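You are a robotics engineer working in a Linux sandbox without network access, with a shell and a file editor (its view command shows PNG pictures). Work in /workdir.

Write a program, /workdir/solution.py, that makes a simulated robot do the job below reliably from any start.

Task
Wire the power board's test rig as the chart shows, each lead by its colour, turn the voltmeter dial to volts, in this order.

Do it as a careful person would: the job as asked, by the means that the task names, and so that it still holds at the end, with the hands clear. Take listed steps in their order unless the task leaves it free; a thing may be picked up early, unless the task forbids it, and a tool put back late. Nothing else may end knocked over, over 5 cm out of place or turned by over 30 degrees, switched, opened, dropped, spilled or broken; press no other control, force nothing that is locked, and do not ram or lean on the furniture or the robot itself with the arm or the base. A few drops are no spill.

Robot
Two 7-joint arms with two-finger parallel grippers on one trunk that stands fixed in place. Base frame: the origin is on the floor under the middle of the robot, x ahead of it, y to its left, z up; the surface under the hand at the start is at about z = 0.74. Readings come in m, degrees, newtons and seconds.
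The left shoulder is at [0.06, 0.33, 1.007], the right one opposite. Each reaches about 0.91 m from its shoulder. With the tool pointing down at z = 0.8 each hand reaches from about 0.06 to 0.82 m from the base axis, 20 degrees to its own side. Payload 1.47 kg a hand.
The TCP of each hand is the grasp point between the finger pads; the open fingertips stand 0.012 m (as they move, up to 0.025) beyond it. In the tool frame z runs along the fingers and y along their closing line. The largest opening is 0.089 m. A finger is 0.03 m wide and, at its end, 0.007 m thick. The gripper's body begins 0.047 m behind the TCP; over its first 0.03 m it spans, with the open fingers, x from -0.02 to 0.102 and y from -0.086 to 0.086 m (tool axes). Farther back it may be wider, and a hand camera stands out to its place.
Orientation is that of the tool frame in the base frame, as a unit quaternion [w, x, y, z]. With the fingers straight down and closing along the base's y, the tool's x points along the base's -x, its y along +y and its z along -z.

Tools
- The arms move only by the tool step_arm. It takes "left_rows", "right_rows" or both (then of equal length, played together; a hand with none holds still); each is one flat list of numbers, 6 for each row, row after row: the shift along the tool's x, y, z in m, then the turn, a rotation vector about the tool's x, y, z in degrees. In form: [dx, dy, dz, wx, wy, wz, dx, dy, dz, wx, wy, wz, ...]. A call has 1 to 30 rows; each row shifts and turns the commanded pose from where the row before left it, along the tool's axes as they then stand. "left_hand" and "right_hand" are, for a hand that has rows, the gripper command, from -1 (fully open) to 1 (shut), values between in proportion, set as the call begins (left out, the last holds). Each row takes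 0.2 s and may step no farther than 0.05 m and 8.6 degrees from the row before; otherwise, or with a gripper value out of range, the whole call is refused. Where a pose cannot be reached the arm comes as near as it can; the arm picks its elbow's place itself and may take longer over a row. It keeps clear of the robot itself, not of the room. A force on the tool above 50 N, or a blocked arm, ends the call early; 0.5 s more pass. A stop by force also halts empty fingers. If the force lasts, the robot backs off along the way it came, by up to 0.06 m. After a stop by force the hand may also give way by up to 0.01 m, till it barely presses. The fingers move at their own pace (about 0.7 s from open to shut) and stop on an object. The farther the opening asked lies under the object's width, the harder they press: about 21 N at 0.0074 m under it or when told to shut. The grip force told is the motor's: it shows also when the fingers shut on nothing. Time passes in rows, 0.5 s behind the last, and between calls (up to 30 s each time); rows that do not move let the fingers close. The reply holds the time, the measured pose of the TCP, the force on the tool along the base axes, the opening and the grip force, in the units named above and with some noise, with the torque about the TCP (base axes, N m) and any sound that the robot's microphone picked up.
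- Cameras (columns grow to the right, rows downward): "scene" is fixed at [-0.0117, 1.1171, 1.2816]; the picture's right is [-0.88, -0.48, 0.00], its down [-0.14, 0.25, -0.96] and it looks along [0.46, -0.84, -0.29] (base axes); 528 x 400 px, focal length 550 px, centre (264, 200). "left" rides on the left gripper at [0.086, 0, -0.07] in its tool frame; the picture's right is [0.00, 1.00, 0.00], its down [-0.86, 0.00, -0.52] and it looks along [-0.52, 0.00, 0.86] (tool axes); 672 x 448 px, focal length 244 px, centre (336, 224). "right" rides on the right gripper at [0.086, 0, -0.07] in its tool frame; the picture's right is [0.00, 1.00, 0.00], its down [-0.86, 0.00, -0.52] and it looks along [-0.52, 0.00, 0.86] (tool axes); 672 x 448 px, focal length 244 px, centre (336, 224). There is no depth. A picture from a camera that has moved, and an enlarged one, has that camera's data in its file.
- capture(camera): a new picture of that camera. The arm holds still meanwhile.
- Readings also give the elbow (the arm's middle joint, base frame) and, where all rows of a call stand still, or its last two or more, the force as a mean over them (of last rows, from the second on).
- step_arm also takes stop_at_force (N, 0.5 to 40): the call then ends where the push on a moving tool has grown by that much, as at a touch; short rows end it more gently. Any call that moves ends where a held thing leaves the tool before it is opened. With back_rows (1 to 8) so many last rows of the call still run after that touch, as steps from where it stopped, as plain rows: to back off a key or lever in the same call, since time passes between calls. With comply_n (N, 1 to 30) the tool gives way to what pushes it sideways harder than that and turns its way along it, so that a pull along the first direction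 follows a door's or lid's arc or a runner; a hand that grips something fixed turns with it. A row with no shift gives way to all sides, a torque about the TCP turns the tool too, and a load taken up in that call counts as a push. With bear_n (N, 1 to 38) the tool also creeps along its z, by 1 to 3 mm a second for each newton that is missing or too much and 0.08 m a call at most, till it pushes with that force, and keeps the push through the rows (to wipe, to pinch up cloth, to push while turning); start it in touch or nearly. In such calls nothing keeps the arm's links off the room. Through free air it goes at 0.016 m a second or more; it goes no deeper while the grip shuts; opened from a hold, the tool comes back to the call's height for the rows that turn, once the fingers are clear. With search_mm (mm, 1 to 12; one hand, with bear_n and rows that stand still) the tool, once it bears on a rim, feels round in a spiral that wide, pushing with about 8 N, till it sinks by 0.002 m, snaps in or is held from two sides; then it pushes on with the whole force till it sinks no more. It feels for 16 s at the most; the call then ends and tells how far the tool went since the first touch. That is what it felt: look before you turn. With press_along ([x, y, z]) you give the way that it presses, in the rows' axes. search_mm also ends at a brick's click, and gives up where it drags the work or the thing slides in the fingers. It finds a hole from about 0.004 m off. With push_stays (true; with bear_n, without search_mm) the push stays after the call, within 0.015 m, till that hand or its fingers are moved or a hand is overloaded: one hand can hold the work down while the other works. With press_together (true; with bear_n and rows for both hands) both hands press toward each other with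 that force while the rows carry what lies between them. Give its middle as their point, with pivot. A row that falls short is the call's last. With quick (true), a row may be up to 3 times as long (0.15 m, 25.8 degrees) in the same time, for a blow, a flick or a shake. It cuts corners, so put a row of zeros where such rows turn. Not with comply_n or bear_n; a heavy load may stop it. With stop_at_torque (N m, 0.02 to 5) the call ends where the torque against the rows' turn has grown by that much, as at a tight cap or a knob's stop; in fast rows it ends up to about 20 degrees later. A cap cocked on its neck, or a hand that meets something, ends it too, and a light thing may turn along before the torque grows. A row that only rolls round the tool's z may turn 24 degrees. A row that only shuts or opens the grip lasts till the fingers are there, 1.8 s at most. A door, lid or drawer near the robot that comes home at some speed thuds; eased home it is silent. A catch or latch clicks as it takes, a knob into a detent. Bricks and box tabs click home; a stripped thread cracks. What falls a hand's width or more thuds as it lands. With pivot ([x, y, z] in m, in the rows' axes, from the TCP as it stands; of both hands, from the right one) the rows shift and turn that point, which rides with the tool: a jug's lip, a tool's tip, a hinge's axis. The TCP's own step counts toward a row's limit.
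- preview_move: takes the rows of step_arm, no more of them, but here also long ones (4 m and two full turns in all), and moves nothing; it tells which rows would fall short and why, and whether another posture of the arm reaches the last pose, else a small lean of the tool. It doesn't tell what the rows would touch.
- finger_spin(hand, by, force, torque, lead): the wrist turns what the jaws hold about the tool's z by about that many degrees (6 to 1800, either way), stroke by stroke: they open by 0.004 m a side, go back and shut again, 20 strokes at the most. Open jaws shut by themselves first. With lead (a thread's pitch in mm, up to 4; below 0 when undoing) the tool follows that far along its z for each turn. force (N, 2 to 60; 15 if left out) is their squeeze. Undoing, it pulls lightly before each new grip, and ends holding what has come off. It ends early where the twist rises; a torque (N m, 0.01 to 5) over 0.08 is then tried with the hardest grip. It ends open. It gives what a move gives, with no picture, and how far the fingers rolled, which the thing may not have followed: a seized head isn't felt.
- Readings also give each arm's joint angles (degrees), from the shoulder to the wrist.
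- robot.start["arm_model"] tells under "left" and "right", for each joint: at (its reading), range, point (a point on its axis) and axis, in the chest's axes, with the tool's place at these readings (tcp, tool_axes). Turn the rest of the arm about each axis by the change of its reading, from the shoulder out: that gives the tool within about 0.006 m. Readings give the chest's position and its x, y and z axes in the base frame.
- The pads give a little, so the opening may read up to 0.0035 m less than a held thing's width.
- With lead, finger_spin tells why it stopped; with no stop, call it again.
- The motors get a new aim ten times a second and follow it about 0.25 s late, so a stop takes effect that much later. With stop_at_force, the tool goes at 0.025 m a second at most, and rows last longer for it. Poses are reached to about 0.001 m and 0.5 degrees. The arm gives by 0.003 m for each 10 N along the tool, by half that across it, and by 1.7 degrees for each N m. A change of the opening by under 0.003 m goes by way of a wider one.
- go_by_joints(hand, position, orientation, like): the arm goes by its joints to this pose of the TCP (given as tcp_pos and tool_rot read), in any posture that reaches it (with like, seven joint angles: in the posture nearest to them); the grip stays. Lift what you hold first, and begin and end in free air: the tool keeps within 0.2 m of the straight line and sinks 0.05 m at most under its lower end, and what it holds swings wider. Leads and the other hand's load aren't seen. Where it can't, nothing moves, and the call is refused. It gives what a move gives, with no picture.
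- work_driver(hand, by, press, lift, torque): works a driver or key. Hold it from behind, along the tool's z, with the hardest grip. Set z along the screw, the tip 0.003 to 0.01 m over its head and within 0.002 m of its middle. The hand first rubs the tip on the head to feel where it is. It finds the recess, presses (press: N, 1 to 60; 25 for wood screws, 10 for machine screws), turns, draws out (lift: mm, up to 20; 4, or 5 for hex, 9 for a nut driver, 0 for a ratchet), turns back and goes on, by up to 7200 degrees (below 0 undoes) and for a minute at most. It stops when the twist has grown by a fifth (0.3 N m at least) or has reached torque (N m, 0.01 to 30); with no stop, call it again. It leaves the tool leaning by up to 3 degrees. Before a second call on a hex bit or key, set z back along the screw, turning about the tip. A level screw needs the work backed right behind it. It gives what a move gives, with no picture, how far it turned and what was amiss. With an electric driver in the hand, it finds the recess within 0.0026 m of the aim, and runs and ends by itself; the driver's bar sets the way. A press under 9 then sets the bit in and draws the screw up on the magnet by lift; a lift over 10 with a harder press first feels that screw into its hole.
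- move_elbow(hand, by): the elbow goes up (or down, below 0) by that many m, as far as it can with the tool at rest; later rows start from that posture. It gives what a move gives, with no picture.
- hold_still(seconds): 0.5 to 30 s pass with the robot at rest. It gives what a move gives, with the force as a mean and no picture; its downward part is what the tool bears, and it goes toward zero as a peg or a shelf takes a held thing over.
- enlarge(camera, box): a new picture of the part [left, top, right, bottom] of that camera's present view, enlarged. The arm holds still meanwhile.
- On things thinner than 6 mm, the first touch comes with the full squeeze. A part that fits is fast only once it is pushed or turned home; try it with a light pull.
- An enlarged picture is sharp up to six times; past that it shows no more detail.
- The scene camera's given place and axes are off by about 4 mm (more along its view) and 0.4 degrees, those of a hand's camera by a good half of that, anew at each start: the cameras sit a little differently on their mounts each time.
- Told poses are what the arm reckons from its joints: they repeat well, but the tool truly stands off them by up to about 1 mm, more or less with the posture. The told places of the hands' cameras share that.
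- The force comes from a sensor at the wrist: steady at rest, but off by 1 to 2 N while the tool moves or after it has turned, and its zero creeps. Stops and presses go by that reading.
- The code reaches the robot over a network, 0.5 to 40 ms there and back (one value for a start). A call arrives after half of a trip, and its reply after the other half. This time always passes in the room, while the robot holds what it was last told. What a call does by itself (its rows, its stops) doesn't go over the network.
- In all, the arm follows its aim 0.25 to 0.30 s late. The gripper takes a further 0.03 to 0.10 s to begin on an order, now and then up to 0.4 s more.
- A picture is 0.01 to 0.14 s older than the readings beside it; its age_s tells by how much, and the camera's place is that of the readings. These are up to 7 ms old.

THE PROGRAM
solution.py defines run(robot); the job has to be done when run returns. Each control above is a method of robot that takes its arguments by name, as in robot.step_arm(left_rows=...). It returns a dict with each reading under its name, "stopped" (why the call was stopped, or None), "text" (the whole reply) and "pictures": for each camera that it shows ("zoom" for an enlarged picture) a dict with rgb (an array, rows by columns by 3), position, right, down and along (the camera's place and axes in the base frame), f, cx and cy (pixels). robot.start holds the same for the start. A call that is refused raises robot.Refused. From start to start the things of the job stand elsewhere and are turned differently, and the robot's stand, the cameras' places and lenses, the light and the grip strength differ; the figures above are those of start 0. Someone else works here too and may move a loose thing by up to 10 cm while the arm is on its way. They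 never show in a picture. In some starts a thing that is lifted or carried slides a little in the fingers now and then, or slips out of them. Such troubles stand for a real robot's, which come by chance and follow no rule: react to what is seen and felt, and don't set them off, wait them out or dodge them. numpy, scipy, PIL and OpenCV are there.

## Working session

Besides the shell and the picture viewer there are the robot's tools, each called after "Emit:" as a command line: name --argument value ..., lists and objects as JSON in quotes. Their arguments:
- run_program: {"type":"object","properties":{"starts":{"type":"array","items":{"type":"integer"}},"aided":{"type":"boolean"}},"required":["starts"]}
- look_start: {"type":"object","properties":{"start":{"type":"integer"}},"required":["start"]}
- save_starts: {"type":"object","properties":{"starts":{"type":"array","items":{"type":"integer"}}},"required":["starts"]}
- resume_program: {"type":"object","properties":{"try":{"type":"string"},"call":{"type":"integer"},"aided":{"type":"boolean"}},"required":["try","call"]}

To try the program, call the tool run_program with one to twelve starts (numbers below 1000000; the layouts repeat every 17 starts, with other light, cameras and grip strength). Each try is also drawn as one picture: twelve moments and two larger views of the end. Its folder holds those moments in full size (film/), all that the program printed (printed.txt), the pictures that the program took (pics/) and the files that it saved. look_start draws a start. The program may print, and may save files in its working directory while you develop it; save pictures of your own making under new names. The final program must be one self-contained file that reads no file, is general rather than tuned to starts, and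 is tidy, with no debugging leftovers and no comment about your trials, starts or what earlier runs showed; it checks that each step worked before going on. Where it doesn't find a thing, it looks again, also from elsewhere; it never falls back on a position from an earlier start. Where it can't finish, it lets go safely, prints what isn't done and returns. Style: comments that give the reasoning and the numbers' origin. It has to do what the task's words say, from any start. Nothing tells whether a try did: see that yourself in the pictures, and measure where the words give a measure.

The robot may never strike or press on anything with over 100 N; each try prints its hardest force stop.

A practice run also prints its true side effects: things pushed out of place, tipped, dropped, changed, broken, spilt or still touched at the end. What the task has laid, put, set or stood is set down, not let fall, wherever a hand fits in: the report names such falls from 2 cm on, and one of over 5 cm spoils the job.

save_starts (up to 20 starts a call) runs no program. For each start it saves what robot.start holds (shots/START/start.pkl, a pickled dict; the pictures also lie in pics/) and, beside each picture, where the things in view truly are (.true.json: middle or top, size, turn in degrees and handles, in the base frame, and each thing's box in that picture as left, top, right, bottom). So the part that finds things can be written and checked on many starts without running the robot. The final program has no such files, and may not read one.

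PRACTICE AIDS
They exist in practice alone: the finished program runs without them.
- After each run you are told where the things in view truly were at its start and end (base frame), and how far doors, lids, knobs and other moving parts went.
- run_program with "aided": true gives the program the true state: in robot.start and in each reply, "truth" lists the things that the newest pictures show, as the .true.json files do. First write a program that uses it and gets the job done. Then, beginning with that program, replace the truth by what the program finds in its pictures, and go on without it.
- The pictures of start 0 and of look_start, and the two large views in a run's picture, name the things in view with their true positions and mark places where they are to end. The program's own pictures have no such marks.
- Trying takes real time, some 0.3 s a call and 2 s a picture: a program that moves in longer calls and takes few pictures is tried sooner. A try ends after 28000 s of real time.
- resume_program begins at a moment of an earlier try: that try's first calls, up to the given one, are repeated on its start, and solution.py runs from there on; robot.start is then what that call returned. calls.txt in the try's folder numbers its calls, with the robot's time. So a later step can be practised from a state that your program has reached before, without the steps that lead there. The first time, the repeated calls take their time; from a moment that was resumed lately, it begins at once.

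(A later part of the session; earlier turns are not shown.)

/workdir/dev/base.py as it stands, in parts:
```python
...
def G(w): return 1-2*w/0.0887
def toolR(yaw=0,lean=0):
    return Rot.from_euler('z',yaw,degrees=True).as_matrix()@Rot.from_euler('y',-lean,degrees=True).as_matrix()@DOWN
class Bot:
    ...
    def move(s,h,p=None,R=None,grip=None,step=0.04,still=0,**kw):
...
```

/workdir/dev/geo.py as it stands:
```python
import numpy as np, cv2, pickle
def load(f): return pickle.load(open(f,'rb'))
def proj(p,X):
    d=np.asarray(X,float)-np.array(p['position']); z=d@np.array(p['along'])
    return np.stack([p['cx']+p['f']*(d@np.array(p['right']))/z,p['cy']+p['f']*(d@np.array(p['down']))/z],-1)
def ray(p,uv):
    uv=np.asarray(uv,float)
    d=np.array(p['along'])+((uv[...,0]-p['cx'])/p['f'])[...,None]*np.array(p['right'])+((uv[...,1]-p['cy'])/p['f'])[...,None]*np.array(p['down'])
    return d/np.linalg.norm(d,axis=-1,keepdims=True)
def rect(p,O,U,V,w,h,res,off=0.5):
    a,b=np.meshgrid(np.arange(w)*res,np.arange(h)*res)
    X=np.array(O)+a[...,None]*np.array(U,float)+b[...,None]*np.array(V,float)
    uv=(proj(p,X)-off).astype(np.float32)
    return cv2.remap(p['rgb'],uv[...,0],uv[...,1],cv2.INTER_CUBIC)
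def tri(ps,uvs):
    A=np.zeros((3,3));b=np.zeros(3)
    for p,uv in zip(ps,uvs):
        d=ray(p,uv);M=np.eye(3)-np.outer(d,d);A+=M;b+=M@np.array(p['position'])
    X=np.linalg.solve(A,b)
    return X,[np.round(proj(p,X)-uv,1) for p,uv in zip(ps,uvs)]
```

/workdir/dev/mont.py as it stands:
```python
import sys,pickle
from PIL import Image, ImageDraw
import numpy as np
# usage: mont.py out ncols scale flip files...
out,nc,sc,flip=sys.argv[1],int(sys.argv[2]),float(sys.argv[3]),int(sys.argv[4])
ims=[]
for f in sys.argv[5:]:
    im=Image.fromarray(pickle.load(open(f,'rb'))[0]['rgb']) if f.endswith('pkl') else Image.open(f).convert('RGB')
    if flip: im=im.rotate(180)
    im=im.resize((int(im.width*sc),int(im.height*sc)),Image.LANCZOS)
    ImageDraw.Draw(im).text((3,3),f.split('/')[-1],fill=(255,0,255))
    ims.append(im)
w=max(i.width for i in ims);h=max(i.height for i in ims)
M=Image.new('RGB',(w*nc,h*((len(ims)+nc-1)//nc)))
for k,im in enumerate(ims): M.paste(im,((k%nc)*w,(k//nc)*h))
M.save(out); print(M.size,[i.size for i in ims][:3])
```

```bash
cd /workdir; R=$(ls -d runs/*_start10|tail -1); head -3 $R/printed.txt | cut -c1-1200; python dev/mont.py pics/v.png 3 0.9 1 $R/side0.pkl $R/side1.pkl $R/f0.pkl $R/f1.pkl $R/f2.pkl $R/g0.pkl
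```

```text
left [[0.674, 0.477, 0.95], [0.674, 0.477, 0.8]] 0.2 {'stopped': None, 'text': 'every row is in reach', 'every row is in reach': '', 'pictures': {}}
left [[0.5, 0.35, 0.95], [0.5, 0.35, 0.77], [0.5, 0.35, 0.77], [0.5, 0.35, 0.77]] 0.56 {'stopped': None, 'text': 'left hand would fall short: row 4 (row 4: joint 7 at its end (1 is at the shoulder); short by 0.0 m and 17.0 degrees; another posture of the arm reaches the last pose)', 'left hand would fall short': 'row 4 (row 4: joint 7 at its end (1 is at the shoulder); short by 0.0 m and 17.0 degrees; another posture of the arm reaches the last pose)', 'pictures': {}}
left [[0.674, 0.0, 0.8], [0.674, -0.03, 0.8], [0.674, -0.06, 0.8]] 0.54 {'stopped': None, 'text': 'left hand would fall short: row 3 (row 3: the arm is stretched; short by 0.006 m and 0.0 degrees; no clear posture reaches the last pose from here; it does with the tool turned by [0.0, -15.0, 0.0] degrees about the base axes)', 'left hand would fall short': 'row 3 (row 3: the arm is stretched; short by 0.006 m and 0.0 degrees; no clear posture reaches the last pose from here; it does with the tool turned by [0.0, -15.0, 0.0] degrees about the base axes)', 'pictures': {}}
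(1812, 806) [(604, 403), (604, 403), (604, 403)]
```

View /workdir/pics/v.png

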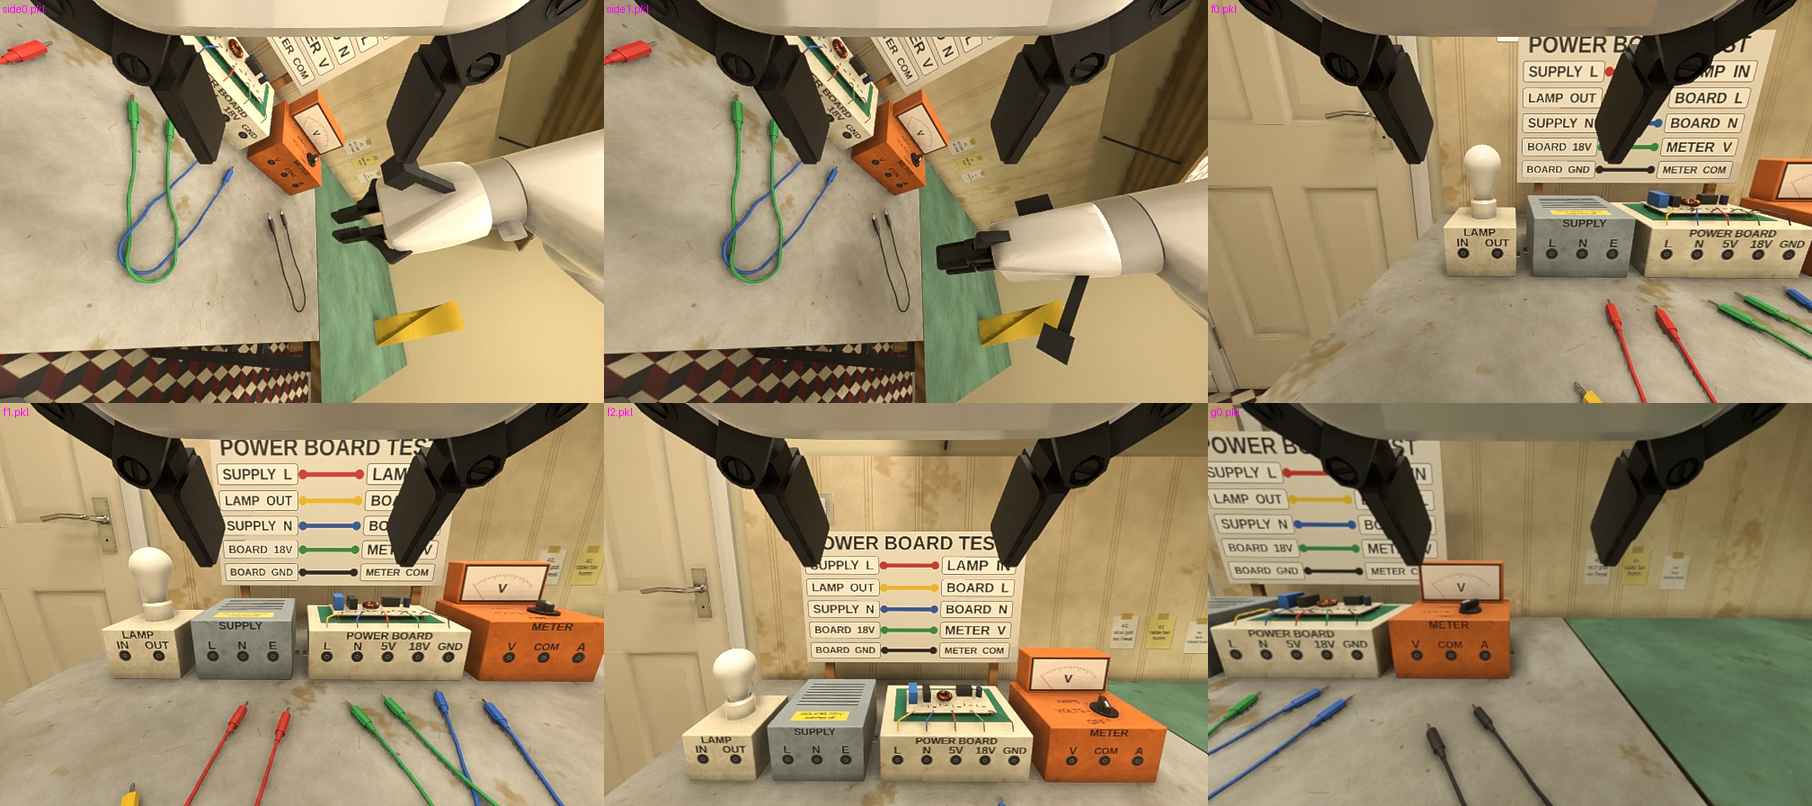

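```bash
cd /workdir; cat > dev/t3.py <<'E'
import sys; sys.path.insert(0,'dev')
from geo import *
from PIL import Image
R='runs/005_start10/'
P={n:load(R+n+'.pkl')[0] for n in ['side0','side1','f0','f1','f2','g0','g1']}
ims=[]
for n,x in [('side0',0.5),('side1',0.45)]:
    im=rect(P[n],[x-0.12,-0.10,0.95+0.22],[1,0,0],[0,0,-1],480,520,0.0005).copy()
    for k in range(0,480,40): cv2.line(im,(k,0),(k,520),(255,0,255),1); cv2.putText(im,str(k//2-120),(k,12),0,0.35,(0,0,255))
    for k in range(0,520,40): cv2.line(im,(0,k),(480,k),(255,0,255),1); cv2.putText(im,str(220-k//2),(0,k),0,0.35,(0,0,255))
    ims.append(im)
Image.fromarray(np.hstack(ims)).resize((1440,780)).save('pics/v.png')
fl=lambda u,v,c,r:np.array([672-(u-604*c)/0.9,448-(v-403*r)/0.9])
print('bulb',tri([P['f0'],P['f1'],P['f2']],[fl(1482,163,2,0),fl(149,567,0,1),fl(733,665,1,1)]))
print('disp top right',tri([P['f1'],P['f2'],P['g0']],[fl(549,567,0,1),fl(1109,657,1,1),fl(1504,561,2,1)]))
print('chart bottom left',tri([P['f0'],P['f1'],P['f2']],[fl(1517,182,2,0),fl(220,585,0,1),fl(806,662,1,1)]))
print('chart red left',tri([P['f0'],P['f1'],P['f2']],[fl(1609,71,2,0),fl(304,474,0,1),fl(884,565,1,1)]))
print('blue cap top',tri([P['f0'],P['f1'],P['f2']],[fl(1655,192,2,0),fl(338,595,0,1),fl(913,685,1,1)]))
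E
python dev/t3.py
```

```text
bulb (array([0.74958558, 0.44810197, 0.91506031]), [array([ 0.9, -0.3]), array([-0.4,  1.8]), array([-0.4, -1.5])])
disp top right (array([ 0.78834969, -0.23701978,  0.91575073]), [array([0.3, 3.1]), array([-0.7, -0.7]), array([-0.1, -2.5])])
chart bottom left (array([0.88365934, 0.38691168, 0.86363638]), [array([ 0.3, -0.2]), array([-0.4,  0.6]), array([ 0.1, -0.4])])
chart red left (array([0.89149752, 0.1994196 , 1.09115631]), [array([-0.2, -0.5]), array([0.6, 0.3]), array([-0.3,  0.2])])
blue cap top (array([0.7857553 , 0.13626427, 0.86051675]), [array([-0. , -0.4]), array([0.4, 0.5]), array([-0.4, -0.2])])
```

View /workdir/pics/v.png

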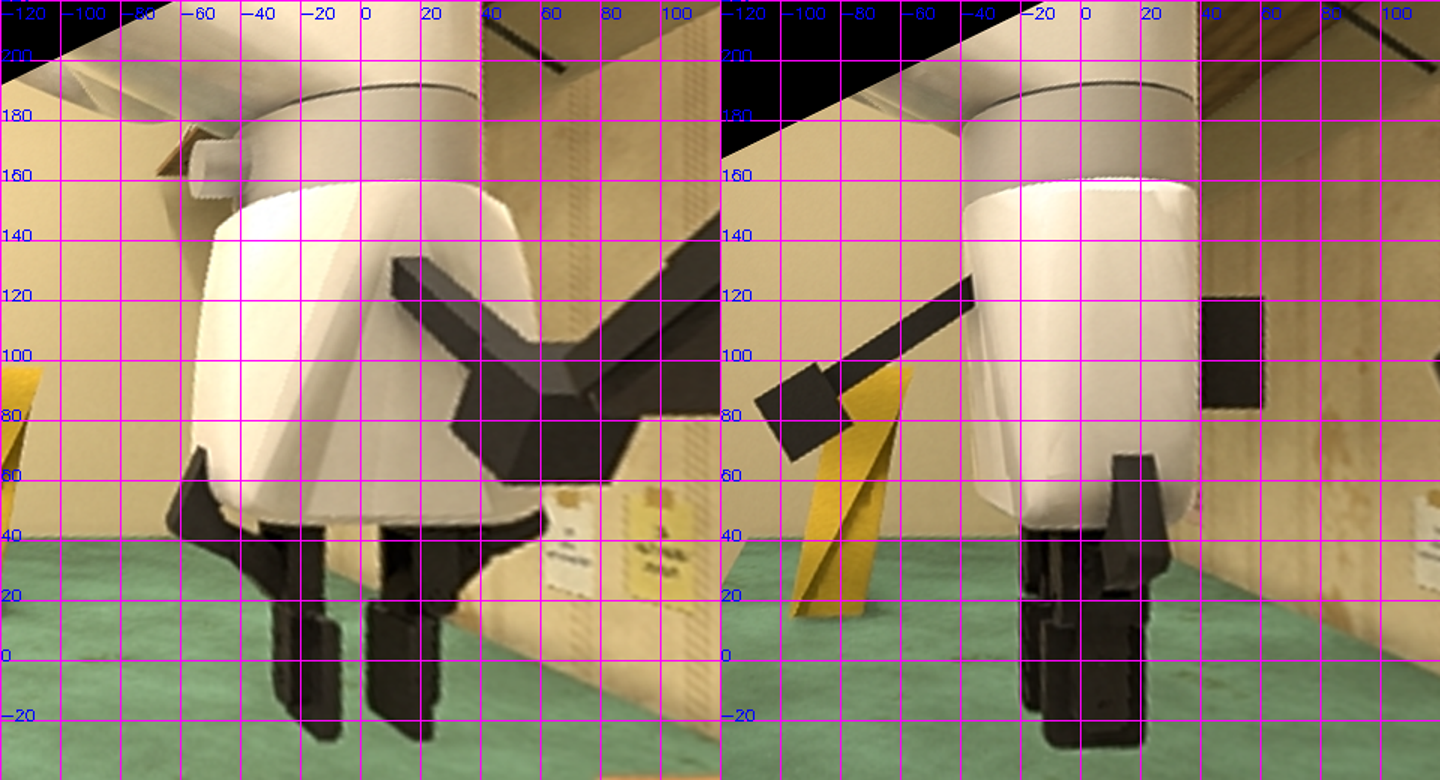

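```bash
cd /workdir; python - <<'E'
import pickle
for i in range(17):
    s=pickle.load(open(f'shots/{i}/start.pkl','rb')); print(i,s['left_joint angles'][6],s['right_joint angles'][6],s['left_tool_rot'],end=' | ')
E
cat dev/base.py > solution.py; cat >> solution.py <<'E'
SH={'left':np.array([0.06,0.33]),'right':np.array([0.06,-0.33])}
SG={'left':1,'right':-1}
OFF=dict(IN=.661,OUT=.609,SL=.526,SN=.480,BL=.352,BN=.306,V18=.214,GND=.168,V=.076,COM=.024)
PLAN=[('red','IN',1),('red','SL',1),('yellow','OUT',1),('yellow','BL',1),('blue','BN',1),('blue','SN',1),('green','V18',1),('green','V',1),('black','COM',-1),('black','GND',1)]
def az(h,p): d=np.array(p[:2])-SH[h]; return np.degrees(np.arctan2(d[1],d[0]))
def reach(h,p): return np.linalg.norm(np.array(p[:2])-SH[h])
def run(robot):
    b=Bot(robot); T0=time.time()
    dial=[t for t in robot.start['truth'] if 'dial' in t['name']][0]['centre']
    face=dial[0]-0.04; mid=dial[1]+0.33
    st={'h':None,'n':0}
    def use(h):
        o='left' if h=='right' else 'right'
        if st['h']!=h:
            b.move(o,b.cmd[o][0]*[1,1,0]+[0,0,1.0]); b.move(o,[0.33,0.45*SG[o],1.08],toolR(0))
        st['h']=h
    def survey(h):
        use(h); st['n']+=1
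        b.move(h,b.cmd[h][0]*[1,1,0]+[0,0,max(0.9,b.cmd[h][0][2])],step=0.05-1e-6)
        b.move(h,[face-0.15,mid+SG[h]*0.12,1.02],toolR(0),grip=G(0.026),still=1)
        b.snap(h,f's{st["n"]:02d}')
        return [t for t in b.truth if 'plug' in t['name'] and t['centre'][2]<0.77]
    def pick(h,t,lean):
        c=np.array(t['centre']); yaw=(t['yaw']-90+90)%180-90; n=st['n']
        a=np.array([np.cos(np.radians(yaw)),np.sin(np.radians(yaw)),0])
        lim=az(h,c)-25*SG[h]; y2=max(yaw,lim) if h=='left' else min(yaw,lim)
        print('PICK',h,t['name'],c,yaw,y2,round(time.time()-T0))
        R=toolR(y2,lean); g=c-0.009*a; g[2]=0.746; g=g-R[:,2]*(0.0198-0.015*np.radians(lean)*-1)
        b.move(h,[g[0]-0.005,g[1],0.97],R,grip=G(0.026+abs(yaw-y2)*0.0005),still=1)
        b.snap(h,f'l{n:02d}',[252,90,420,202])
        b.move(h,[g[0],g[1],0.80],R,still=1)
        b.snap(h,f'h{n:02d}',[252,170,420,282])
        b.move(h,g,R,step=0.005,stop_at_force=5,still=1)
        b.move(h,grip=1)
        if not 0.0105<b.last[h+'_opening']<0.0135:
            b.move(h,grip=G(0.026)); print('BAD GRIP'); return None
        b.move(h,b.cmd[h][0]+[0,0,0.05])
        return g[2]
    h='left'
    for col,sock,side in PLAN:
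        S=np.array([face,dial[1]+OFF[sock],0.782])
        for attempt in range(3):
            hs='left' if S[1]>0 else 'right'
            ts=[t for t in survey(st['h'] or hs) if t['name'].startswith(col)]
            if not ts: ts=[t for t in survey('left' if st['h']=='right' else 'right') if t['name'].startswith(col)]
            if not ts: print('NONE'); break
            t=max(ts,key=lambda t:side*t['centre'][1]); c=t['centre']
            h=min(SH,key=lambda h:max(reach(h,c),reach(h,S-[0.02,0,0])))
            relay=max(reach(h,c),reach(h,S-[0.02,0,0]))>0.705
            if relay: h=min(SH,key=lambda h:reach(h,c))
            use(h); lean=6 if sock in('IN','OUT') else 0
            z=pick(h,t,lean)
            if z is None: continue
            R=toolR(0,lean)
            if relay:
                print('RELAY')
                b.move(h,[face-0.12,0.0,z+0.05],R); b.move(h,[face-0.12,0.0,z],R,step=0.005,stop_at_force=4); b.move(h,grip=G(0.026)); continue
            x=face-0.0205-0.0198*np.sin(np.radians(lean))
            b.move(h,[x-0.03,S[1],z+0.05],R)
            b.move(h,[x-0.02,S[1],z+0.036],R,still=2)
            b.snap(h,f'i{st["n"]:02d}',[280,240,392,315] if lean==0 else [280,235,392,310])
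            if b.last[h+'_opening']<0.008: print('LOST'); continue
            b.move(h,[x-0.004,S[1],z+0.036],R,step=0.003,stop_at_force=9)
            snap='snap' in b.last['text']
            if not b.last['stopped']:
                b.move(h,[x+0.005,S[1],z+0.036],R,step=0.001,stop_at_force=10); snap|='snap' in b.last['text']
            if not snap:
                b.move(h,bear_n=14,search_mm=6,press_along=list(R.T@[1,0,0]),still=2); snap|='snap' in b.last['text']
            print('SNAP',snap)
            if not snap:
                b.move(h,b.cmd[h][0]-[0.08,0,0]); b.move(h,b.cmd[h][0]*[1,1,0]+[0,0,z],step=0.005,stop_at_force=4)
            b.move(h,grip=G(0.022))
            b.move(h,b.cmd[h][0]+[-0.01,0,0.04])
            if snap: break
    survey('right'); h='right'
    D=np.array(dial)
    b.move(h,[D[0],D[1],0.96],toolR(-30),grip=G(0.026),still=1); b.snap(h,'d0')
    b.move(h,[D[0],D[1],0.877],toolR(-30),step=0.005,stop_at_force=5)
    b.move(h,grip=1)
    for y in range(-40,-91,-10): b.move(h,None,toolR(y),stop_at_force=10); print(b.last[h+'_wrist_torque'])
    b.move(h,grip=G(0.017)); b.move(h,[D[0],D[1],0.96]); b.move(h,None,toolR(0),still=1); b.snap(h,'d1')
    survey('right'); print('REAL',time.time()-T0)
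E
```

```text
0 -141.5 -138.9 [0.0, 0.0, 1.0, 0.0] | 1 -140.5 -138.4 [-0.001, 0.0, 1.0, 0.0] | 2 -141.8 -136.7 [0.001, 0.0, 1.0, 0.001] | 3 -136.7 -136.2 [0.0, 0.0, 1.0, 0.0] | 4 -145.2 -137.8 [0.0, 0.001, 1.0, 0.0] | 5 -143.1 -136.9 [0.001, -0.001, 1.0, 0.0] | 6 -145.0 -139.0 [0.0, 0.0, 1.0, 0.0] | 7 -133.1 -135.8 [0.0, -0.001, 1.0, -0.001] | 8 -134.6 151.4 [0.0, 0.0, 1.0, 0.0] | 9 -141.8 -137.7 [0.0, 0.0, 1.0, 0.001] | 10 -134.3 -141.1 [0.001, 0.001, 1.0, 0.0] | 11 -139.1 -136.7 [0.0, -0.001, 1.0, -0.002] | 12 -134.2 -136.0 [0.0, -0.001, 1.0, 0.0] | 13 -141.0 -136.7 [0.0, 0.0, 1.0, 0.0] | 14 -142.2 -137.7 [0.001, -0.001, 1.0, 0.0] | 15 -137.3 -136.5 [-0.001, -0.001, 1.0, 0.001] | 16 -141.9 -137.7 [0.0, -0.001, 1.0, 0.0] | 
```

Emit:
run_program --starts '[1,5,16]' --aided true

```text
start 1: the program ran to its end; ended at 486 s after 304 calls; force stops 0; side effects: none; picture: runs/006_start1/film.png
truly, at the start (base frame, m): red test lead middle [0.419, 0.19, 0.743]; red test plug middle [0.548, 0.209, 0.746], turned 86.0 degrees; red test plug middle [0.544, 0.153, 0.746], turned 86.0 degrees; yellow test lead middle [0.327, 0.258, 0.741]; yellow test plug middle [0.447, 0.309, 0.746], turned 101.0 degrees; yellow test plug middle [0.458, 0.254, 0.746], turned 101.0 degrees; blue test lead middle [0.405, -0.123, 0.745]; blue test plug middle [0.534, -0.135, 0.746], turned 72.0 degrees; blue test plug middle [0.517, -0.197, 0.746], turned 69.0 degrees; green test lead middle [0.396, 0.03, 0.743]; green test plug middle [0.517, -0.017, 0.746], turned 56.0 degrees; green test plug middle [0.486, -0.064, 0.746], turned 56.0 degrees; black test lead middle [0.481, -0.172, 0.744]; black test plug middle [0.596, -0.23, 0.746], turned 53.0 degrees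; black test plug middle [0.563, -0.276, 0.746], turned 54.0 degrees; voltmeter dial middle [0.685, -0.285, 0.848], turned to 0.0 degrees (shut 0.0, open 120.0)
truly, at the end (base frame, m): red test lead middle [0.577, 0.316, 0.776]; red test plug middle [0.633, 0.376, 0.782], turned 90.0 degrees; red test plug middle [0.633, 0.241, 0.782], turned 90.0 degrees; yellow test lead middle [0.507, 0.347, 0.754]; yellow test plug middle [0.631, 0.324, 0.781], turned 88.0 degrees; yellow test plug middle [0.611, 0.321, 0.795], turned 91.0 degrees; blue test lead middle [0.547, 0.07, 0.764]; blue test plug middle [0.633, 0.021, 0.782], turned 91.0 degrees; blue test plug middle [0.633, 0.195, 0.782], turned 91.0 degrees; green test lead middle [0.515, -0.138, 0.753]; green test plug middle [0.633, -0.071, 0.782], turned 90.0 degrees; green test plug middle [0.633, -0.208, 0.782], turned 90.0 degrees; black test lead middle [0.57, -0.116, 0.764]; black test plug middle [0.562, -0.109, 0.75], turned -150.0 degrees; black test plug middle [0.633, -0.259, 0.782], turned 89.0 degrees; voltmeter dial middle [0.685, -0.285, 0.848], turned to 46.0 degrees (shut 0.0, open 120.0)
truly, parts that move: voltmeter dial turns from 0 (shut) to 120 (open) degrees: 0 at the start, 0 to 46.4 on the way, 46 at the end
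0.5] [-0.1 -0.1 -0.1] F [0.0, -0.4, 0.0] op 0.0224 0.1 t 460.3 
mv r cmd [ 0.5182 -0.1225  0.9   ] err [-0.6  0.  -0.4] [ 0.  -0.1  0. ] F [0.0, 0.5, 0.0] op 0.0224 0.1 t 461.4 
mv r cmd [ 0.495 -0.075  1.02 ] err [ 0.3 -0.1  0.3] [ 0.1 -0.2  0. ] F [-0.1, 0.2, -0.2] op 0.0264 0.1 t 462.9 
mv r cmd [ 0.685 -0.285  0.96 ] err [ 0.  -0.9 -0.6] [ 0.   0.1 -0.1] F [0.1, 0.3, -0.3] op 0.0264 0.0 t 465.4 
mv r cmd [ 0.685 -0.285  0.877] err [ 0.3 -0.5  0.4] [ 0.   0.1 -0.1] F [-0.3, 0.1, 0.2] op 0.0264 0.1 t 470.2 
mv r cmd [ 0.685 -0.285  0.877] err [0.7 0.  0.4] [ 0.1 -0.  -0.1] F [2.1, 1.3, 0.1] op 0.0108 28.1 t 471.3 
mv r cmd [ 0.685 -0.285  0.877] err [ 0.6 -0.1  0.4] [ 0.2 -0.1  0.2] F [2.4, 1.9, -0.2] op 0.0108 27.6 t 472.3 
[0.09, -0.03, 0.02]
mv r cmd [ 0.685 -0.285  0.877] err [ 0.4 -0.2  0.4] [ 0.4 -0.3 -0.1] F [2.2, 1.8, -0.2] op 0.0108 28.1 t 473.2 
[0.01, 0.01, 0.01]
mv r cmd [ 0.685 -0.285  0.877] err [ 0.4 -0.2  0.4] [ 0.2 -0.3  0.1] F [1.9, 1.5, 0.7] op 0.0108 28.5 t 474.2 
[0.05, 0.07, 0.02]
mv r cmd [ 0.685 -0.285  0.877] err [ 0.  -0.1  0.4] [-0.  -0.8  2.3] F [-1.1, 0.5, 1.1] op 0.0108 28.0 t 475.4 ["stopped in row 2 (right hand): the force on the tool changed by as much as was asked; the commanded pose now lies on the row's line, as far along as the tool got"]
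[0.01, -0.01, -0.02]
mv r cmd [ 0.685  -0.2851  0.8774] err [-1.6 -0.5  0.7] [ 0.9 -4.6  3.7] F [15.0, 20.5, -7.5] op 0.0116 26.7 t 476.5 ["stopped in row 2 (right hand): the force on the tool changed by as much as was asked; the commanded pose now lies on the row's line, as far along as the tool got"]
[0.61, -1.17, -0.2]
mv r cmd [ 0.6834 -0.2856  0.8781] err [1.1 0.4 0.3] [-0.4 -1.9 14.1] F [-4.3, -0.4, 3.0] op 0.0112 28.3 t 477.1 ["stopped in row 1 (right hand): the force on the tool changed by as much as was asked; the commanded pose now lies on the row's line, as far along as the tool got"]
[-0.29, 0.12, 0.0]
mv r cmd [ 0.6845 -0.2852  0.8784] err [0.1 0.  0. ] [-0.   0.2 -0.1] F [0.1, 0.0, 0.3] op 0.0168 0.0 t 478.5 
mv r cmd [ 0.685 -0.285  0.96 ] err [ 0.7 -0.4 -1.4] [ 0.5 -0.3 -0.1] F [-0.1, 0.3, 0.1] op 0.0168 0.0 t 480.4 
mv r cmd [ 0.685 -0.285  0.96 ] err [ 0.5 -0.9 -1.5] [ 0.8 -0.2 -0.1] F [0.4, 0.2, 0.5] op 0.0168 0.0 t 483.2 
mv r cmd [ 0.685 -0.285  0.96 ] err [ 0.5 -1.  -1.3] [ 0.8 -0.2 -0.2] F [0.5, 0.1, 0.4] op 0.0168 0.1 t 483.9 
mv r cmd [ 0.495 -0.075  1.02 ] err [-0.2 -0.5 -0.6] [ 0.6 -0.5 -0.2] F [0.1, 0.0, -0.1] op 0.026 0.0 t 486.4 
REAL 1147.5931279659271

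start 5: the program ran to its end; ended at 457 s after 304 calls; force stops 3, the hardest at 852 N; side effects: rig blue b is still touched; rig blue lead is still touched; picture: runs/006_start5/film.png
truly, at the start (base frame, m): red test lead middle [0.519, 0.141, 0.743]; red test plug middle [0.644, 0.178, 0.746], turned 94.0 degrees; red test plug middle [0.648, 0.122, 0.746], turned 94.0 degrees; yellow test lead middle [0.408, 0.246, 0.742]; yellow test plug middle [0.53, 0.292, 0.746], turned 99.0 degrees; yellow test plug middle [0.538, 0.237, 0.746], turned 99.0 degrees; blue test lead middle [0.511, -0.184, 0.743]; blue test plug middle [0.64, -0.162, 0.746], turned 88.0 degrees; blue test plug middle [0.637, -0.217, 0.746], turned 88.0 degrees; green test lead middle [0.474, -0.041, 0.743]; green test plug middle [0.58, 0.035, 0.746], turned 114.0 degrees; green test plug middle [0.602, -0.016, 0.746], turned 114.0 degrees; black test lead middle [0.474, -0.35, 0.743]; black test plug middle [0.591, -0.292, 0.746], turned 104.0 degrees; black test plug middle [0.605, -0.346, 0.746], turned 104.0 degrees; voltmeter dial middle [0.735, -0.285, 0.848], turned to 0.0 degrees (shut 0.0, open 120.0)
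truly, at the end (base frame, m): red test lead middle [0.56, 0.307, 0.76]; red test plug middle [0.683, 0.376, 0.782], turned 90.0 degrees; red test plug middle [0.683, 0.241, 0.782], turned 90.0 degrees; yellow test lead middle [0.575, 0.195, 0.761]; yellow test plug middle [0.683, 0.324, 0.782], turned 90.0 degrees; yellow test plug middle [0.683, 0.067, 0.782], turned 90.0 degrees; blue test lead middle [0.549, -0.142, 0.919]; blue test plug middle [0.586, -0.202, 0.759], turned -109.0 degrees; blue test plug middle [0.576, -0.082, 1.024], turned 156.0 degrees; green test lead middle [0.452, -0.035, 0.743]; green test plug middle [0.538, 0.035, 0.746], turned 100.0 degrees; green test plug middle [0.595, -0.007, 0.746], turned 108.0 degrees; black test lead middle [0.461, -0.347, 0.743]; black test plug middle [0.488, -0.199, 0.746], turned 156.0 degrees; black test plug middle [0.604, -0.32, 0.746], turned 117.0 degrees; voltmeter dial middle [0.735, -0.285, 0.848], turned to 44.3 degrees (shut 0.0, open 120.0)
truly, parts that move: voltmeter dial turns from 0 (shut) to 120 (open) degrees: 0 at the start, 0 to 44.3 on the way, 44.3 at the end
d [ 0.4985 -0.2152  0.7721] err [0.2 0.1 0.1] [0. 0. 0.] F [-0.1, 0.1, -0.1] op 0.0265 21.1 t 429.2 
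mv r cmd [ 0.4985 -0.2152  0.7721] err [0.2 0.1 0.1] [0. 0. 0.] F [-0.1, 0.2, -0.1] op 0.0288 0.2 t 430.5 
BAD GRIP
mv r cmd [ 0.4985 -0.2152  0.9   ] err [ 0.  -0.1  0.2] [ 0.  -0.1 -0.1] F [0.0, -0.1, -0.5] op 0.0288 0.0 t 431.6 
mv r cmd [ 0.545 -0.075  1.02 ] err [-0.1  0.3  0.4] [-0.1 -0.3  0.3] F [-0.4, 0.4, -0.1] op 0.0288 0.1 t 433.6 
mv r cmd [ 0.735 -0.285  0.96 ] err [ 0.5 -0.7  0. ] [ 0.1 -0.1  0.1] F [-0.4, 0.1, -0.1] op 0.0288 0.1 t 435.9 
mv r cmd [ 0.735 -0.285  0.877] err [-0.2  0.  -0.1] [-0.  -0.1  0.2] F [0.2, 0.1, -0.2] op 0.0288 0.0 t 439.9 
mv r cmd [ 0.735 -0.285  0.877] err [ 0.2  0.7 -0.1] [-0.  -0.1  0.1] F [0.0, -0.1, -0.3] op 0.0269 20.8 t 441.0 
mv r cmd [ 0.735 -0.285  0.877] err [0.  0.6 0.3] [0.  0.  0.2] F [-0.1, 0.0, -0.2] op 0.0269 20.4 t 441.9 
[-0.02, 0.03, 0.01]
mv r cmd [ 0.735 -0.285  0.877] err [-0.1  0.   0.2] [-0.2  0.2 -0.1] F [0.0, -0.3, -0.2] op 0.0269 20.6 t 443.0 
[0.04, 0.0, 0.01]
mv r cmd [ 0.735 -0.285  0.877] err [0.1 0.6 0.4] [ 0.4 -0.1  0.2] F [-0.2, -0.5, -0.5] op 0.0269 20.5 t 443.9 
[0.0, 0.02, 0.02]
mv r cmd [ 0.735 -0.285  0.877] err [-1.5  5.8  0.8] [-0.3 -0.4  3.8] F [0.0, -0.2, -0.2] op 0.0269 20.4 t 445.1 ["stopped in row 2 (right hand): the force on the tool changed by as much as was asked; the commanded pose now lies on the row's line, as far along as the tool got"]
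[0.03, 0.01, 0.01]
mv r cmd [ 0.7335 -0.2792  0.8778] err [-0.8  2.4  1.8] [ 0.2 -0.1  4.2] F [0.1, 0.2, 0.2] op 0.0269 21.0 t 446.3 ["stopped in row 2 (right hand): the force on the tool changed by as much as was asked; the commanded pose now lies on the row's line, as far along as the tool got"]
[-0.02, 0.01, 0.01]
mv r cmd [ 0.7327 -0.2768  0.8796] err [ 0.1 -1.5  0. ] [-0.2 -0.1 -0.1] F [-0.7, 0.0, 0.6] op 0.0269 20.2 t 447.2 
[0.01, -0.1, 0.03]
mv r cmd [ 0.7327 -0.2768  0.8796] err [ 0.1 -0.8 -0.1] [-0.2 -0.1  0.1] F [-0.2, -0.2, 0.0] op 0.0269 20.3 t 447.9 
mv r cmd [ 0.735 -0.285  0.96 ] err [ 0.6 -1.  -1.2] [-0.4 -0.1  0.2] F [0.0, 0.0, -0.2] op 0.0269 21.0 t 449.9 
mv r cmd [ 0.735 -0.285  0.96 ] err [ 0.4 -1.  -0.8] [ 0.  -0.1 -0.1] F [-0.5, 0.0, -0.5] op 0.0269 20.1 t 453.8 
mv r cmd [ 0.735 -0.285  0.96 ] err [ 0.5 -1.2 -0.8] [ 0.  -0.1 -0.1] F [-0.5, 0.0, -0.5] op 0.0269 20.7 t 454.5 
mv r cmd [ 0.545 -0.075  1.02 ] err [-0.7 -0.  -0.7] [0.  0.1 0.2] F [-0.2, 0.3, -0.2] op 0.0288 0.6 t 456.9 
REAL 1134.0230481624603

start 16: the program ran to its end; ended at 346 s after 282 calls; force stops 7, the hardest at 57 N; side effects: none; picture: runs/006_start16/film.png
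truly, at the start (base frame, m): red test lead middle [0.396, 0.169, 0.743]; red test plug middle [0.526, 0.162, 0.746], turned 75.0 degrees; red test plug middle [0.511, 0.108, 0.746], turned 75.0 degrees; yellow test lead middle [0.488, 0.319, 0.743]; yellow test plug middle [0.615, 0.349, 0.746], turned 91.0 degrees; yellow test plug middle [0.616, 0.293, 0.746], turned 91.0 degrees; blue test lead middle [0.507, -0.18, 0.743]; blue test plug middle [0.588, -0.078, 0.746], turned 127.0 degrees; blue test plug middle [0.624, -0.121, 0.746], turned 130.0 degrees; green test lead middle [0.461, 0.1, 0.743]; green test plug middle [0.591, 0.096, 0.746], turned 75.0 degrees; green test plug middle [0.577, 0.042, 0.746], turned 74.0 degrees; black test lead middle [0.454, -0.208, 0.745]; black test plug middle [0.585, -0.225, 0.746], turned 71.0 degrees; black test plug middle [0.564, -0.277, 0.746], turned 75.0 degrees; voltmeter dial middle [0.685, -0.285, 0.848], turned to 0.0 degrees (shut 0.0, open 120.0)
truly, at the end (base frame, m): red test lead middle [0.51, 0.312, 0.761]; red test plug middle [0.632, 0.377, 0.782], turned 89.0 degrees; red test plug middle [0.633, 0.241, 0.782], turned 90.0 degrees; yellow test lead middle [0.488, 0.319, 0.743]; yellow test plug middle [0.615, 0.349, 0.746], turned 91.0 degrees; yellow test plug middle [0.616, 0.293, 0.746], turned 91.0 degrees; blue test lead middle [0.556, -0.109, 0.753]; blue test plug middle [0.633, 0.021, 0.782], turned 90.0 degrees; blue test plug middle [0.637, -0.099, 0.746], turned 172.0 degrees; green test lead middle [0.527, 0.184, 0.746]; green test plug middle [0.603, 0.092, 0.746], turned 21.0 degrees; green test plug middle [0.57, 0.052, 0.746], turned 31.0 degrees; black test lead middle [0.551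, -0.166, 0.754]; black test plug middle [0.609, -0.244, 0.746], turned 3.0 degrees; black test plug middle [0.633, -0.26, 0.782], turned 90.0 degrees; voltmeter dial middle [0.685, -0.285, 0.848], turned to 55.4 degrees (shut 0.0, open 120.0)
truly, parts that move: voltmeter dial turns from 0 (shut) to 120 (open) degrees: 0 at the start, 0 to 55.5 on the way, 55.4 at the end
.1  0.   0.1] [-0.   0.  -0.1] F [-0.6, 0.1, 0.4] op 0.026 0.0 t 320.7 
BAD GRIP
mv r cmd [ 0.6097 -0.2357  0.9   ] err [-0.1 -0.2  0.1] [ 0.1  0.1 -0.1] F [-0.2, -0.1, -0.2] op 0.026 0.1 t 321.6 
mv r cmd [ 0.495 -0.075  1.02 ] err [ 0.7 -0.1  0. ] [0. 0. 0.] F [-0.8, 1.0, -0.2] op 0.026 0.0 t 324.6 
mv r cmd [ 0.685 -0.285  0.96 ] err [ 0.7 -0.5 -1.3] [ 0.1  0.6 -0. ] F [-0.6, 0.5, 0.0] op 0.026 0.0 t 326.9 
mv r cmd [ 0.685 -0.285  0.877] err [ 0.4 -0.5 -1.3] [ 0.1  0.4 -0. ] F [0.0, 0.1, 0.4] op 0.026 0.0 t 330.9 
mv r cmd [ 0.685 -0.285  0.877] err [ 0.1  0.9 -1.7] [0.3 0.5 0.1] F [-0.2, 2.5, 0.1] op 0.0108 28.3 t 331.8 
mv r cmd [ 0.685 -0.285  0.877] err [ 0.2  1.  -1.7] [0.2 0.5 0.3] F [-0.3, 2.9, 0.0] op 0.0108 27.5 t 332.8 
[-0.06, 0.0, 0.03]
mv r cmd [ 0.685 -0.285  0.877] err [ 0.2  0.9 -1.7] [0.2 0.5 0.1] F [-0.6, 2.4, 0.2] op 0.0108 28.1 t 333.7 
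[0.25, 0.09, 0.01]
mv r cmd [ 0.685 -0.285  0.877] err [ 0.2  0.9 -1.7] [ 0.3  0.5 -0. ] F [-0.7, 2.5, -0.3] op 0.0108 28.4 t 334.6 
[0.26, 0.03, 0.01]
mv r cmd [ 0.685 -0.285  0.877] err [-0.6  1.9 -1.6] [-1.  -1.4  1.8] F [-3.7, 1.5, 0.4] op 0.0108 27.9 t 335.6 
[-0.42, 0.09, 0.04]
mv r cmd [ 0.685 -0.285  0.877] err [-0.4  1.   1. ] [ 0.8 -1.3  5.5] F [-3.1, 1.3, -0.6] op 0.0112 28.1 t 336.8 ['stopped in row 2 (right hand): the force on the tool passed its limit at 50 N (the readings are from after the stop); the commanded pose is now the measured one']
[0.02, -0.05, 0.02]
mv r cmd [ 0.6846 -0.284   0.878 ] err [-0.3  1.   0.6] [ 0.3 -1.9  4.7] F [-2.5, 0.4, -0.2] op 0.0108 28.0 t 337.8 ["stopped in row 2 (right hand): the force on the tool changed by as much as was asked; the commanded pose now lies on the row's line, as far along as the tool got"]
[-0.03, 0.07, -0.03]
mv r cmd [ 0.6843 -0.283   0.8786] err [-0.9  0.2  0.1] [-0.3 -0.8 -0.1] F [0.2, 0.6, -0.4] op 0.0239 1.9 t 338.4 ['stopped in row 1 (right hand): the force on the tool passed its limit at 50 N (the readings are from after the stop); the commanded pose is now the measured one']
mv r cmd [ 0.685 -0.285  0.96 ] err [ 0.6 -0.6  0. ] [0.3 0.2 0. ] F [0.3, -0.1, -0.3] op 0.0104 0.1 t 339.5 
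mv r cmd [ 0.685 -0.285  0.96 ] err [ 0.7 -0.5  0.2] [0.5 0.3 0.1] F [-0.1, 0.9, -0.1] op 0.0104 0.0 t 342.4 
mv r cmd [ 0.685 -0.285  0.96 ] err [ 0.7 -0.7  0.3] [0.5 0.3 0. ] F [-0.1, 0.8, 0.0] op 0.0104 0.0 t 343.2 
mv r cmd [ 0.495 -0.075  1.02 ] err [ 0.3 -0.5  0.6] [0.2 0.1 0. ] F [-0.3, 0.8, -0.2] op 0.0256 0.1 t 345.5 
REAL 502.9538383483887
```

```bash
cd /workdir; for R in $(ls -d runs/* | tail -3); do echo $R; grep -E "^(PICK|SNAP|BAD|RELAY|LOST|NONE|REAL)" $R/printed.txt | tr '\n' ';' | sed 's/ test plug//g'; echo; done
```

```text
runs/006_start1
PICK left red [0.548 0.209 0.746] -4.0 -4.0 6;SNAP True;PICK left red [0.547 0.151 0.746] -39.0 -39.0 39;SNAP True;PICK left yellow [0.447 0.309 0.746] 11.0 11.0 70;SNAP False;PICK left yellow [0.478 0.221 0.746] -54.0 -39.615293955584136 176;SNAP False;PICK left yellow [0.541 0.323 0.763] 20.0 20.0 274;SNAP True;NONE;PICK left blue [ 0.534 -0.135  0.746] -18.0 -18.0 360;SNAP True;PICK left blue [ 0.55  -0.175  0.746] -41.0 -41.0 424;SNAP False;PICK left blue [0.545 0.199 0.746] 59.0 59.0 505;SNAP True;PICK right green [0.525 0.005 0.746] -27.0 -27.0 561;SNAP False;PICK right green [ 0.552 -0.088  0.746] -21.0 -21.0 632;SNAP True;PICK right green [ 0.494 -0.111  0.746] -54.0 -54.0 682;SNAP True;PICK right black [ 0.527 -0.166  0.746] -72.0 -72.0 735;SNAP True;PICK right black [ 0.598 -0.165  0.746] 61.0 42.05032887174745 813;SNAP False;PICK right black [ 0.542 -0.106  0.751] -21.0 -21.0 935;SNAP False;PICK right black [ 0.546 -0.113  0.755] -15.0 -15.0 1037;SNAP False;REAL 1147.5931279659271;
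runs/006_start16
PICK left red [0.526 0.162 0.746] -15.0 -15.0 6;SNAP True;PICK left red [0.508 0.102 0.746] -47.0 -47.0 38;SNAP True;PICK left yellow [0.615 0.349 0.746] 1.0 1.0 91;BAD GRIP;PICK left yellow [0.615 0.349 0.746] 1.0 1.0 107;BAD GRIP;PICK left yellow [0.615 0.349 0.746] 1.0 1.0 122;BAD GRIP;PICK left yellow [0.615 0.349 0.746] 1.0 1.0 139;BAD GRIP;PICK left yellow [0.615 0.349 0.746] 1.0 1.0 156;BAD GRIP;PICK left yellow [0.615 0.349 0.746] 1.0 1.0 174;BAD GRIP;PICK right blue [ 0.588 -0.078  0.746] 37.0 37.0 194;SNAP True;PICK right blue [ 0.634 -0.105  0.746] 68.0 46.40448724311146 237;BAD GRIP;PICK right blue [ 0.634 -0.105  0.746] 68.0 46.40448724311146 251;BAD GRIP;PICK right blue [ 0.634 -0.105  0.746] 68.0 46.40448724311146 264;BAD GRIP;PICK right green [0.603 0.091 0.746] -69.0 -69.0 285;BAD GRIP;PICK right green [0.603 0.091 0.746] -69.0 -69.0 298;BAD GRIP;PICK right green [0.603 0.091 0.746] -69.0 -69.0 314;BAD GRIP;PICK right green [0.603 0.091 0.746] -69.0 -69.0 329;BAD GRIP;PICK right green [0.603 0.091 0.746] -69.0 -69.0 343;BAD GRIP;PICK right green [0.603 0.091 0.746] -69.0 -69.0 357;BAD GRIP;PICK right black [ 0.536 -0.246  0.746] -65.0 -65.0 372;BAD GRIP;PICK right black [ 0.536 -0.246  0.746] -65.0 -65.0 386;SNAP True;PICK right black [ 0.609 -0.244  0.746] -87.0 -87.0 437;BAD GRIP;PICK right black [ 0.609 -0.244  0.746] -87.0 -87.0 450;BAD GRIP;PICK right black [ 0.609 -0.244  0.746] -87.0 -87.0 464;BAD GRIP;REAL 502.9538383483887;
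runs/006_start5
PICK left red [0.644 0.178 0.746] 4.0 4.0 7;SNAP True;PICK left red [0.649 0.122 0.746] -39.0 -39.0 43;SNAP True;PICK left yellow [0.53  0.292 0.746] 8.0 8.0 76;SNAP True;PICK left yellow [0.564 0.208 0.746] -34.0 -34.0 142;SNAP True;PICK right blue [ 0.64  -0.162  0.746] -2.0 -2.0 181;RELAY;PICK left blue [0.585 0.002 0.746] 28.0 28.0 218;SNAP True;PICK right blue [ 0.636 -0.215  0.746] -39.0 -39.0 275;RELAY;PICK left blue [ 0.595 -0.005  0.746] 21.0 21.0 318;BAD GRIP;PICK left blue [ 0.595 -0.005  0.746] 21.0 21.0 337;BAD GRIP;PICK right green [0.581 0.041 0.746] 2.0 2.0 358;SNAP False;PICK right green [ 0.639 -0.023  0.746] 29.0 29.0 489;SNAP False;PICK right green [0.595 0.001 0.746] 34.0 34.0 578;BAD GRIP;PICK right green [ 0.601 -0.009  0.746] 23.0 23.0 597;BAD GRIP;PICK right green [0.537 0.032 0.746] 10.0 10.0 648;BAD GRIP;PICK right green [0.538 0.035 0.746] 10.0 10.0 711;BAD GRIP;PICK right black [ 0.605 -0.346  0.746] 14.0 14.0 754;BAD GRIP;PICK right black [ 0.586 -0.31   0.746] 36.0 27.177497792673638 840;BAD GRIP;PICK right black [ 0.587 -0.312  0.746] 34.0 26.956211124314535 915;BAD GRIP;PICK right black [ 0.501 -0.211  0.746] 66.0 40.10109816138544 982;BAD GRIP;PICK right black [ 0.498 -0.21   0.746] 64.0 40.3215100748648 1013;BAD GRIP;PICK right black [ 0.502 -0.207  0.746] 60.0 40.5508503622208 1048;BAD GRIP;REAL 1134.0230481624603;
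```

```bash
cd /workdir; S='s/the force on the tool//; s/the commanded pose is now the measured one/CM/; s/changed by as much as was asked.*got/TOUCH/; s/(left hand): //; s/(right hand): //; s/(the readings are from after the stop)//'; awk '/^PICK/{n++} n==3' runs/006_start1/printed.txt | sed "$S" | cut -c1-260 | head -16; echo; awk '/^PICK/{n++} n==8' runs/006_start5/printed.txt | sed "$S" | cut -c1-220 | head -12; grep -n "limit at" runs/006_start5/printed.txt | sed "$S" | cut -c1-200;  awk '/^PICK/{n++} n==3' runs/006_start16/printed.txt | sed "$S" | cut -c1-220 | head -6; cd runs/006_start1; ls i*.pkl | tr '\n' ' '; python ../../dev/mont.py ../../pics/v.png 4 0.7 1 s03.pkl h03.pkl i03.pkl s04.pkl i04.pkl s05.pkl i05.pkl s06.pkl s09.pkl i09.pkl s11.pkl i11.pkl s14.pkl s15.pkl i15.pkl s19.pkl
```

```text
PICK left yellow test plug [0.447 0.309 0.746] 11.0 11.0 70
mv l cmd [0.431  0.3069 0.97  ] err [ 0.1 -0.2  0.5] [ 0.1 -0.1  0. ] F [0.1, 0.2, 0.0] op 0.0264 0.1 t 49.2 
mv l cmd [0.436  0.3069 0.8   ] err [0.9 0.2 0.2] [0.2 0.  0. ] F [0.1, 0.1, 0.0] op 0.0264 0.0 t 50.9 
mv l cmd [0.436  0.3069 0.7673] err [ 1.7 -0.8  3.3] [ 0.2 -0.1  0.2] F [-0.1, 0.0, 2.7] op 0.0264 0.0 t 53.2 ["stopped in row 8  TOUCH"]
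mv l cmd [0.4377 0.3061 0.7706] err [ 0.5  0.3 -0.2] [ 0.1 -0.1  0.1] F [2.7, -0.9, 0.9] op 0.0116 27.9 t 54.5 
mv l cmd [0.4377 0.3061 0.8206] err [-0.3  0.5 -0.4] [0.3 0.  0. ] F [1.0, -0.4, -0.4] op 0.0116 27.1 t 55.6 
mv l cmd [0.5924 0.324  0.8173] err [-0.6  0.2 -1.1] [ 0.2  0.  -0.2] F [0.0, -0.3, -0.1] op 0.0116 27.2 t 57.1 
mv l cmd [0.6024 0.324  0.8033] err [-0.   0.2 -0.8] [ 0.1  0.  -0.1] F [-0.3, 0.2, 0.0] op 0.0116 26.8 t 58.2 
mv l cmd [0.6184 0.324  0.8033] err [-2.5  0.4 -0.8] [0.1 0.3 0. ] F [-6.4, 0.6, 2.9] op 0.0116 26.7 t 60.0 
mv l cmd [0.6274 0.324  0.8033] err [-9.   0.4 -0.7] [0.2 0.3 0. ] F [-0.1, 0.2, -0.5] op 0.0116 27.2 t 62.2 ["stopped in row 8  TOUCH"]
mv l cmd [0.6184 0.3244 0.8026] err [ 6.   4.6 11.6] [-2.7  0.2 -0.1] F [-3.6, -0.1, 0.1] op 0.0036 6.4 t 76.3 ['the left tool went since the first touch: [0.006, 0.0046, 0.0115]']
SNAP False
mv l cmd [0.5444 0.329  0.8142] err [ 0.3 -0.4 -0.5] [-0.  -0.6  0.1] F [-0.1, -0.1, 0.2] op 0.0036 6.8 t 77.3 
mv l cmd [0.5444 0.329  0.7673] err [ 2.6 -0.5  7.1] [-0.1 -0.3  0.1] F [0.3, 0.1, 1.6] op 0.0036 5.7 t 79.9 ["stopped in row 10  TOUCH"]
mv l cmd [0.547  0.3285 0.7744] err [-0.5 -0.1  0.4] [0. 0. 0.] F [0.2, 0.3, 1.2] op 0.0216 0.0 t 80.9 
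mv l cmd [0.537  0.3285 0.8144] err [-1.1 -0.3 -0.5] [0. 0. 0.] F [0.0, -0.3, -0.1] op 0.0216 0.2 t 82.0 

PICK left blue test plug [ 0.595 -0.005  0.746] 21.0 21.0 318
mv l cmd [ 0.5816 -0.0082  0.97  ] err [ 0.3 -0.1 -0.6] [-0.2  0.3 -0.2] F [-0.4, 0.1, 0.4] op 0.0256 0.0 t 177.1 
mv l cmd [ 0.5866 -0.0082  0.8   ] err [-0.4 -0.3 -0.7] [-0.2  0.3 -0.2] F [-0.1, -0.2, 0.4] op 0.0256 0.1 t 178.9 
mv l cmd [ 0.5866 -0.0082  0.7658] err [-0.3 -1.4 10.7] [-0.5 -0.1 -0.3] F [0.0, -0.2, 0.9] op 0.0256 0.9 t 180.8 ["stopped in row 7  TOUCH"]
mv l cmd [ 0.5863 -0.0096  0.7765] err [-0.1  1.4  0. ] [0.2 0.4 0.5] F [0.5, -0.2, 0.2] op 0.0 22.5 t 182.2 
mv l cmd [ 0.5863 -0.0096  0.7765] err [-0.1  1.3  0.2] [0.2 0.4 0.5] F [0.3, 0.0, 0.8] op 0.026 0.1 t 183.1 
BAD GRIP
mv l cmd [ 0.5863 -0.0096  0.9   ] err [-0.3 -0.4  0. ] [0.2 0.3 0.4] F [-0.1, -0.3, -0.3] op 0.026 0.1 t 184.2 
mv l cmd [0.545 0.165 1.02 ] err [-0.4 -0.3  0.6] [0.1 0.1 0. ] F [0.4, -0.2, 0.0] op 0.026 0.1 t 186.3 
204:mv r cmd [ 0.545 -0.075  1.02 ] err [ -1.9  36.8 -81.6] [-0.1  2.5  2.6] F [5.1, -4.0, -1.5] op 0.0147 0.0 t 334.2 ['stopped in row 3  passed its limit at 852 N ; CM']
206:mv r cmd [ 0.5913 -0.3482  0.97  ] err [ 3.8 -0.6 11.8] [-2.6  1.5  4.2] F [0.3, -0.8, -0.6] op 0.0151 0.0 t 337.4 ['heard: pop, thud, thud, thud', 'stopped in row 9  passed its limit at 50 N ; CM
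219:mv r cmd [ 0.5787 -0.3153  0.7658] err [ 1.1 -2.   7.9] [ 0.2 -0.3  0.2] F [1.6, -5.3, -0.3] op 0.0304 9.0 t 371.6 ['stopped in row 1  passed its limit at 50 N ; CM']
PICK left yellow test plug [0.615 0.349 0.746] 1.0 1.0 91
mv l cmd [0.5988 0.3488 0.97  ] err [0.6 0.4 0.2] [-0.2  0.2  0. ] F [0.0, 0.5, -0.2] op 0.0256 0.0 t 54.6 
mv l cmd [0.6038 0.3488 0.8   ] err [-0.4 -0.4  0.1] [-0.1  0.   0. ] F [0.1, -0.5, 0.6] op 0.0256 0.1 t 56.3 
mv l cmd [0.6038 0.3488 0.7673] err [-0.5 -1.1 31.1] [0.1 0.  0. ] F [-0.2, -0.6, 0.6] op 0.0252 0.0 t 57.4 ["stopped in row 3  TOUCH"]
mv l cmd [0.6033 0.3477 0.7984] err [ 0.1  0.8 -0.9] [-0.1 -0.  -0. ] F [0.0, 0.3, -0.2] op 0.0 20.3 t 58.5 
mv l cmd [0.6033 0.3477 0.7984] err [ 0.1  0.1 -0.5] [-0.1 -0.  -0. ] F [0.0, -1.2, 0.3] op 0.0256 0.1 t 59.5 
i01.pkl i02.pkl i03.pkl i04.pkl i05.pkl i08.pkl i09.pkl i10.pkl i11.pkl i12.pkl i13.pkl i14.pkl i15.pkl i16.pkl i17.pkl (1880, 1252) [(470, 313), (470, 313), (470, 313)]
```

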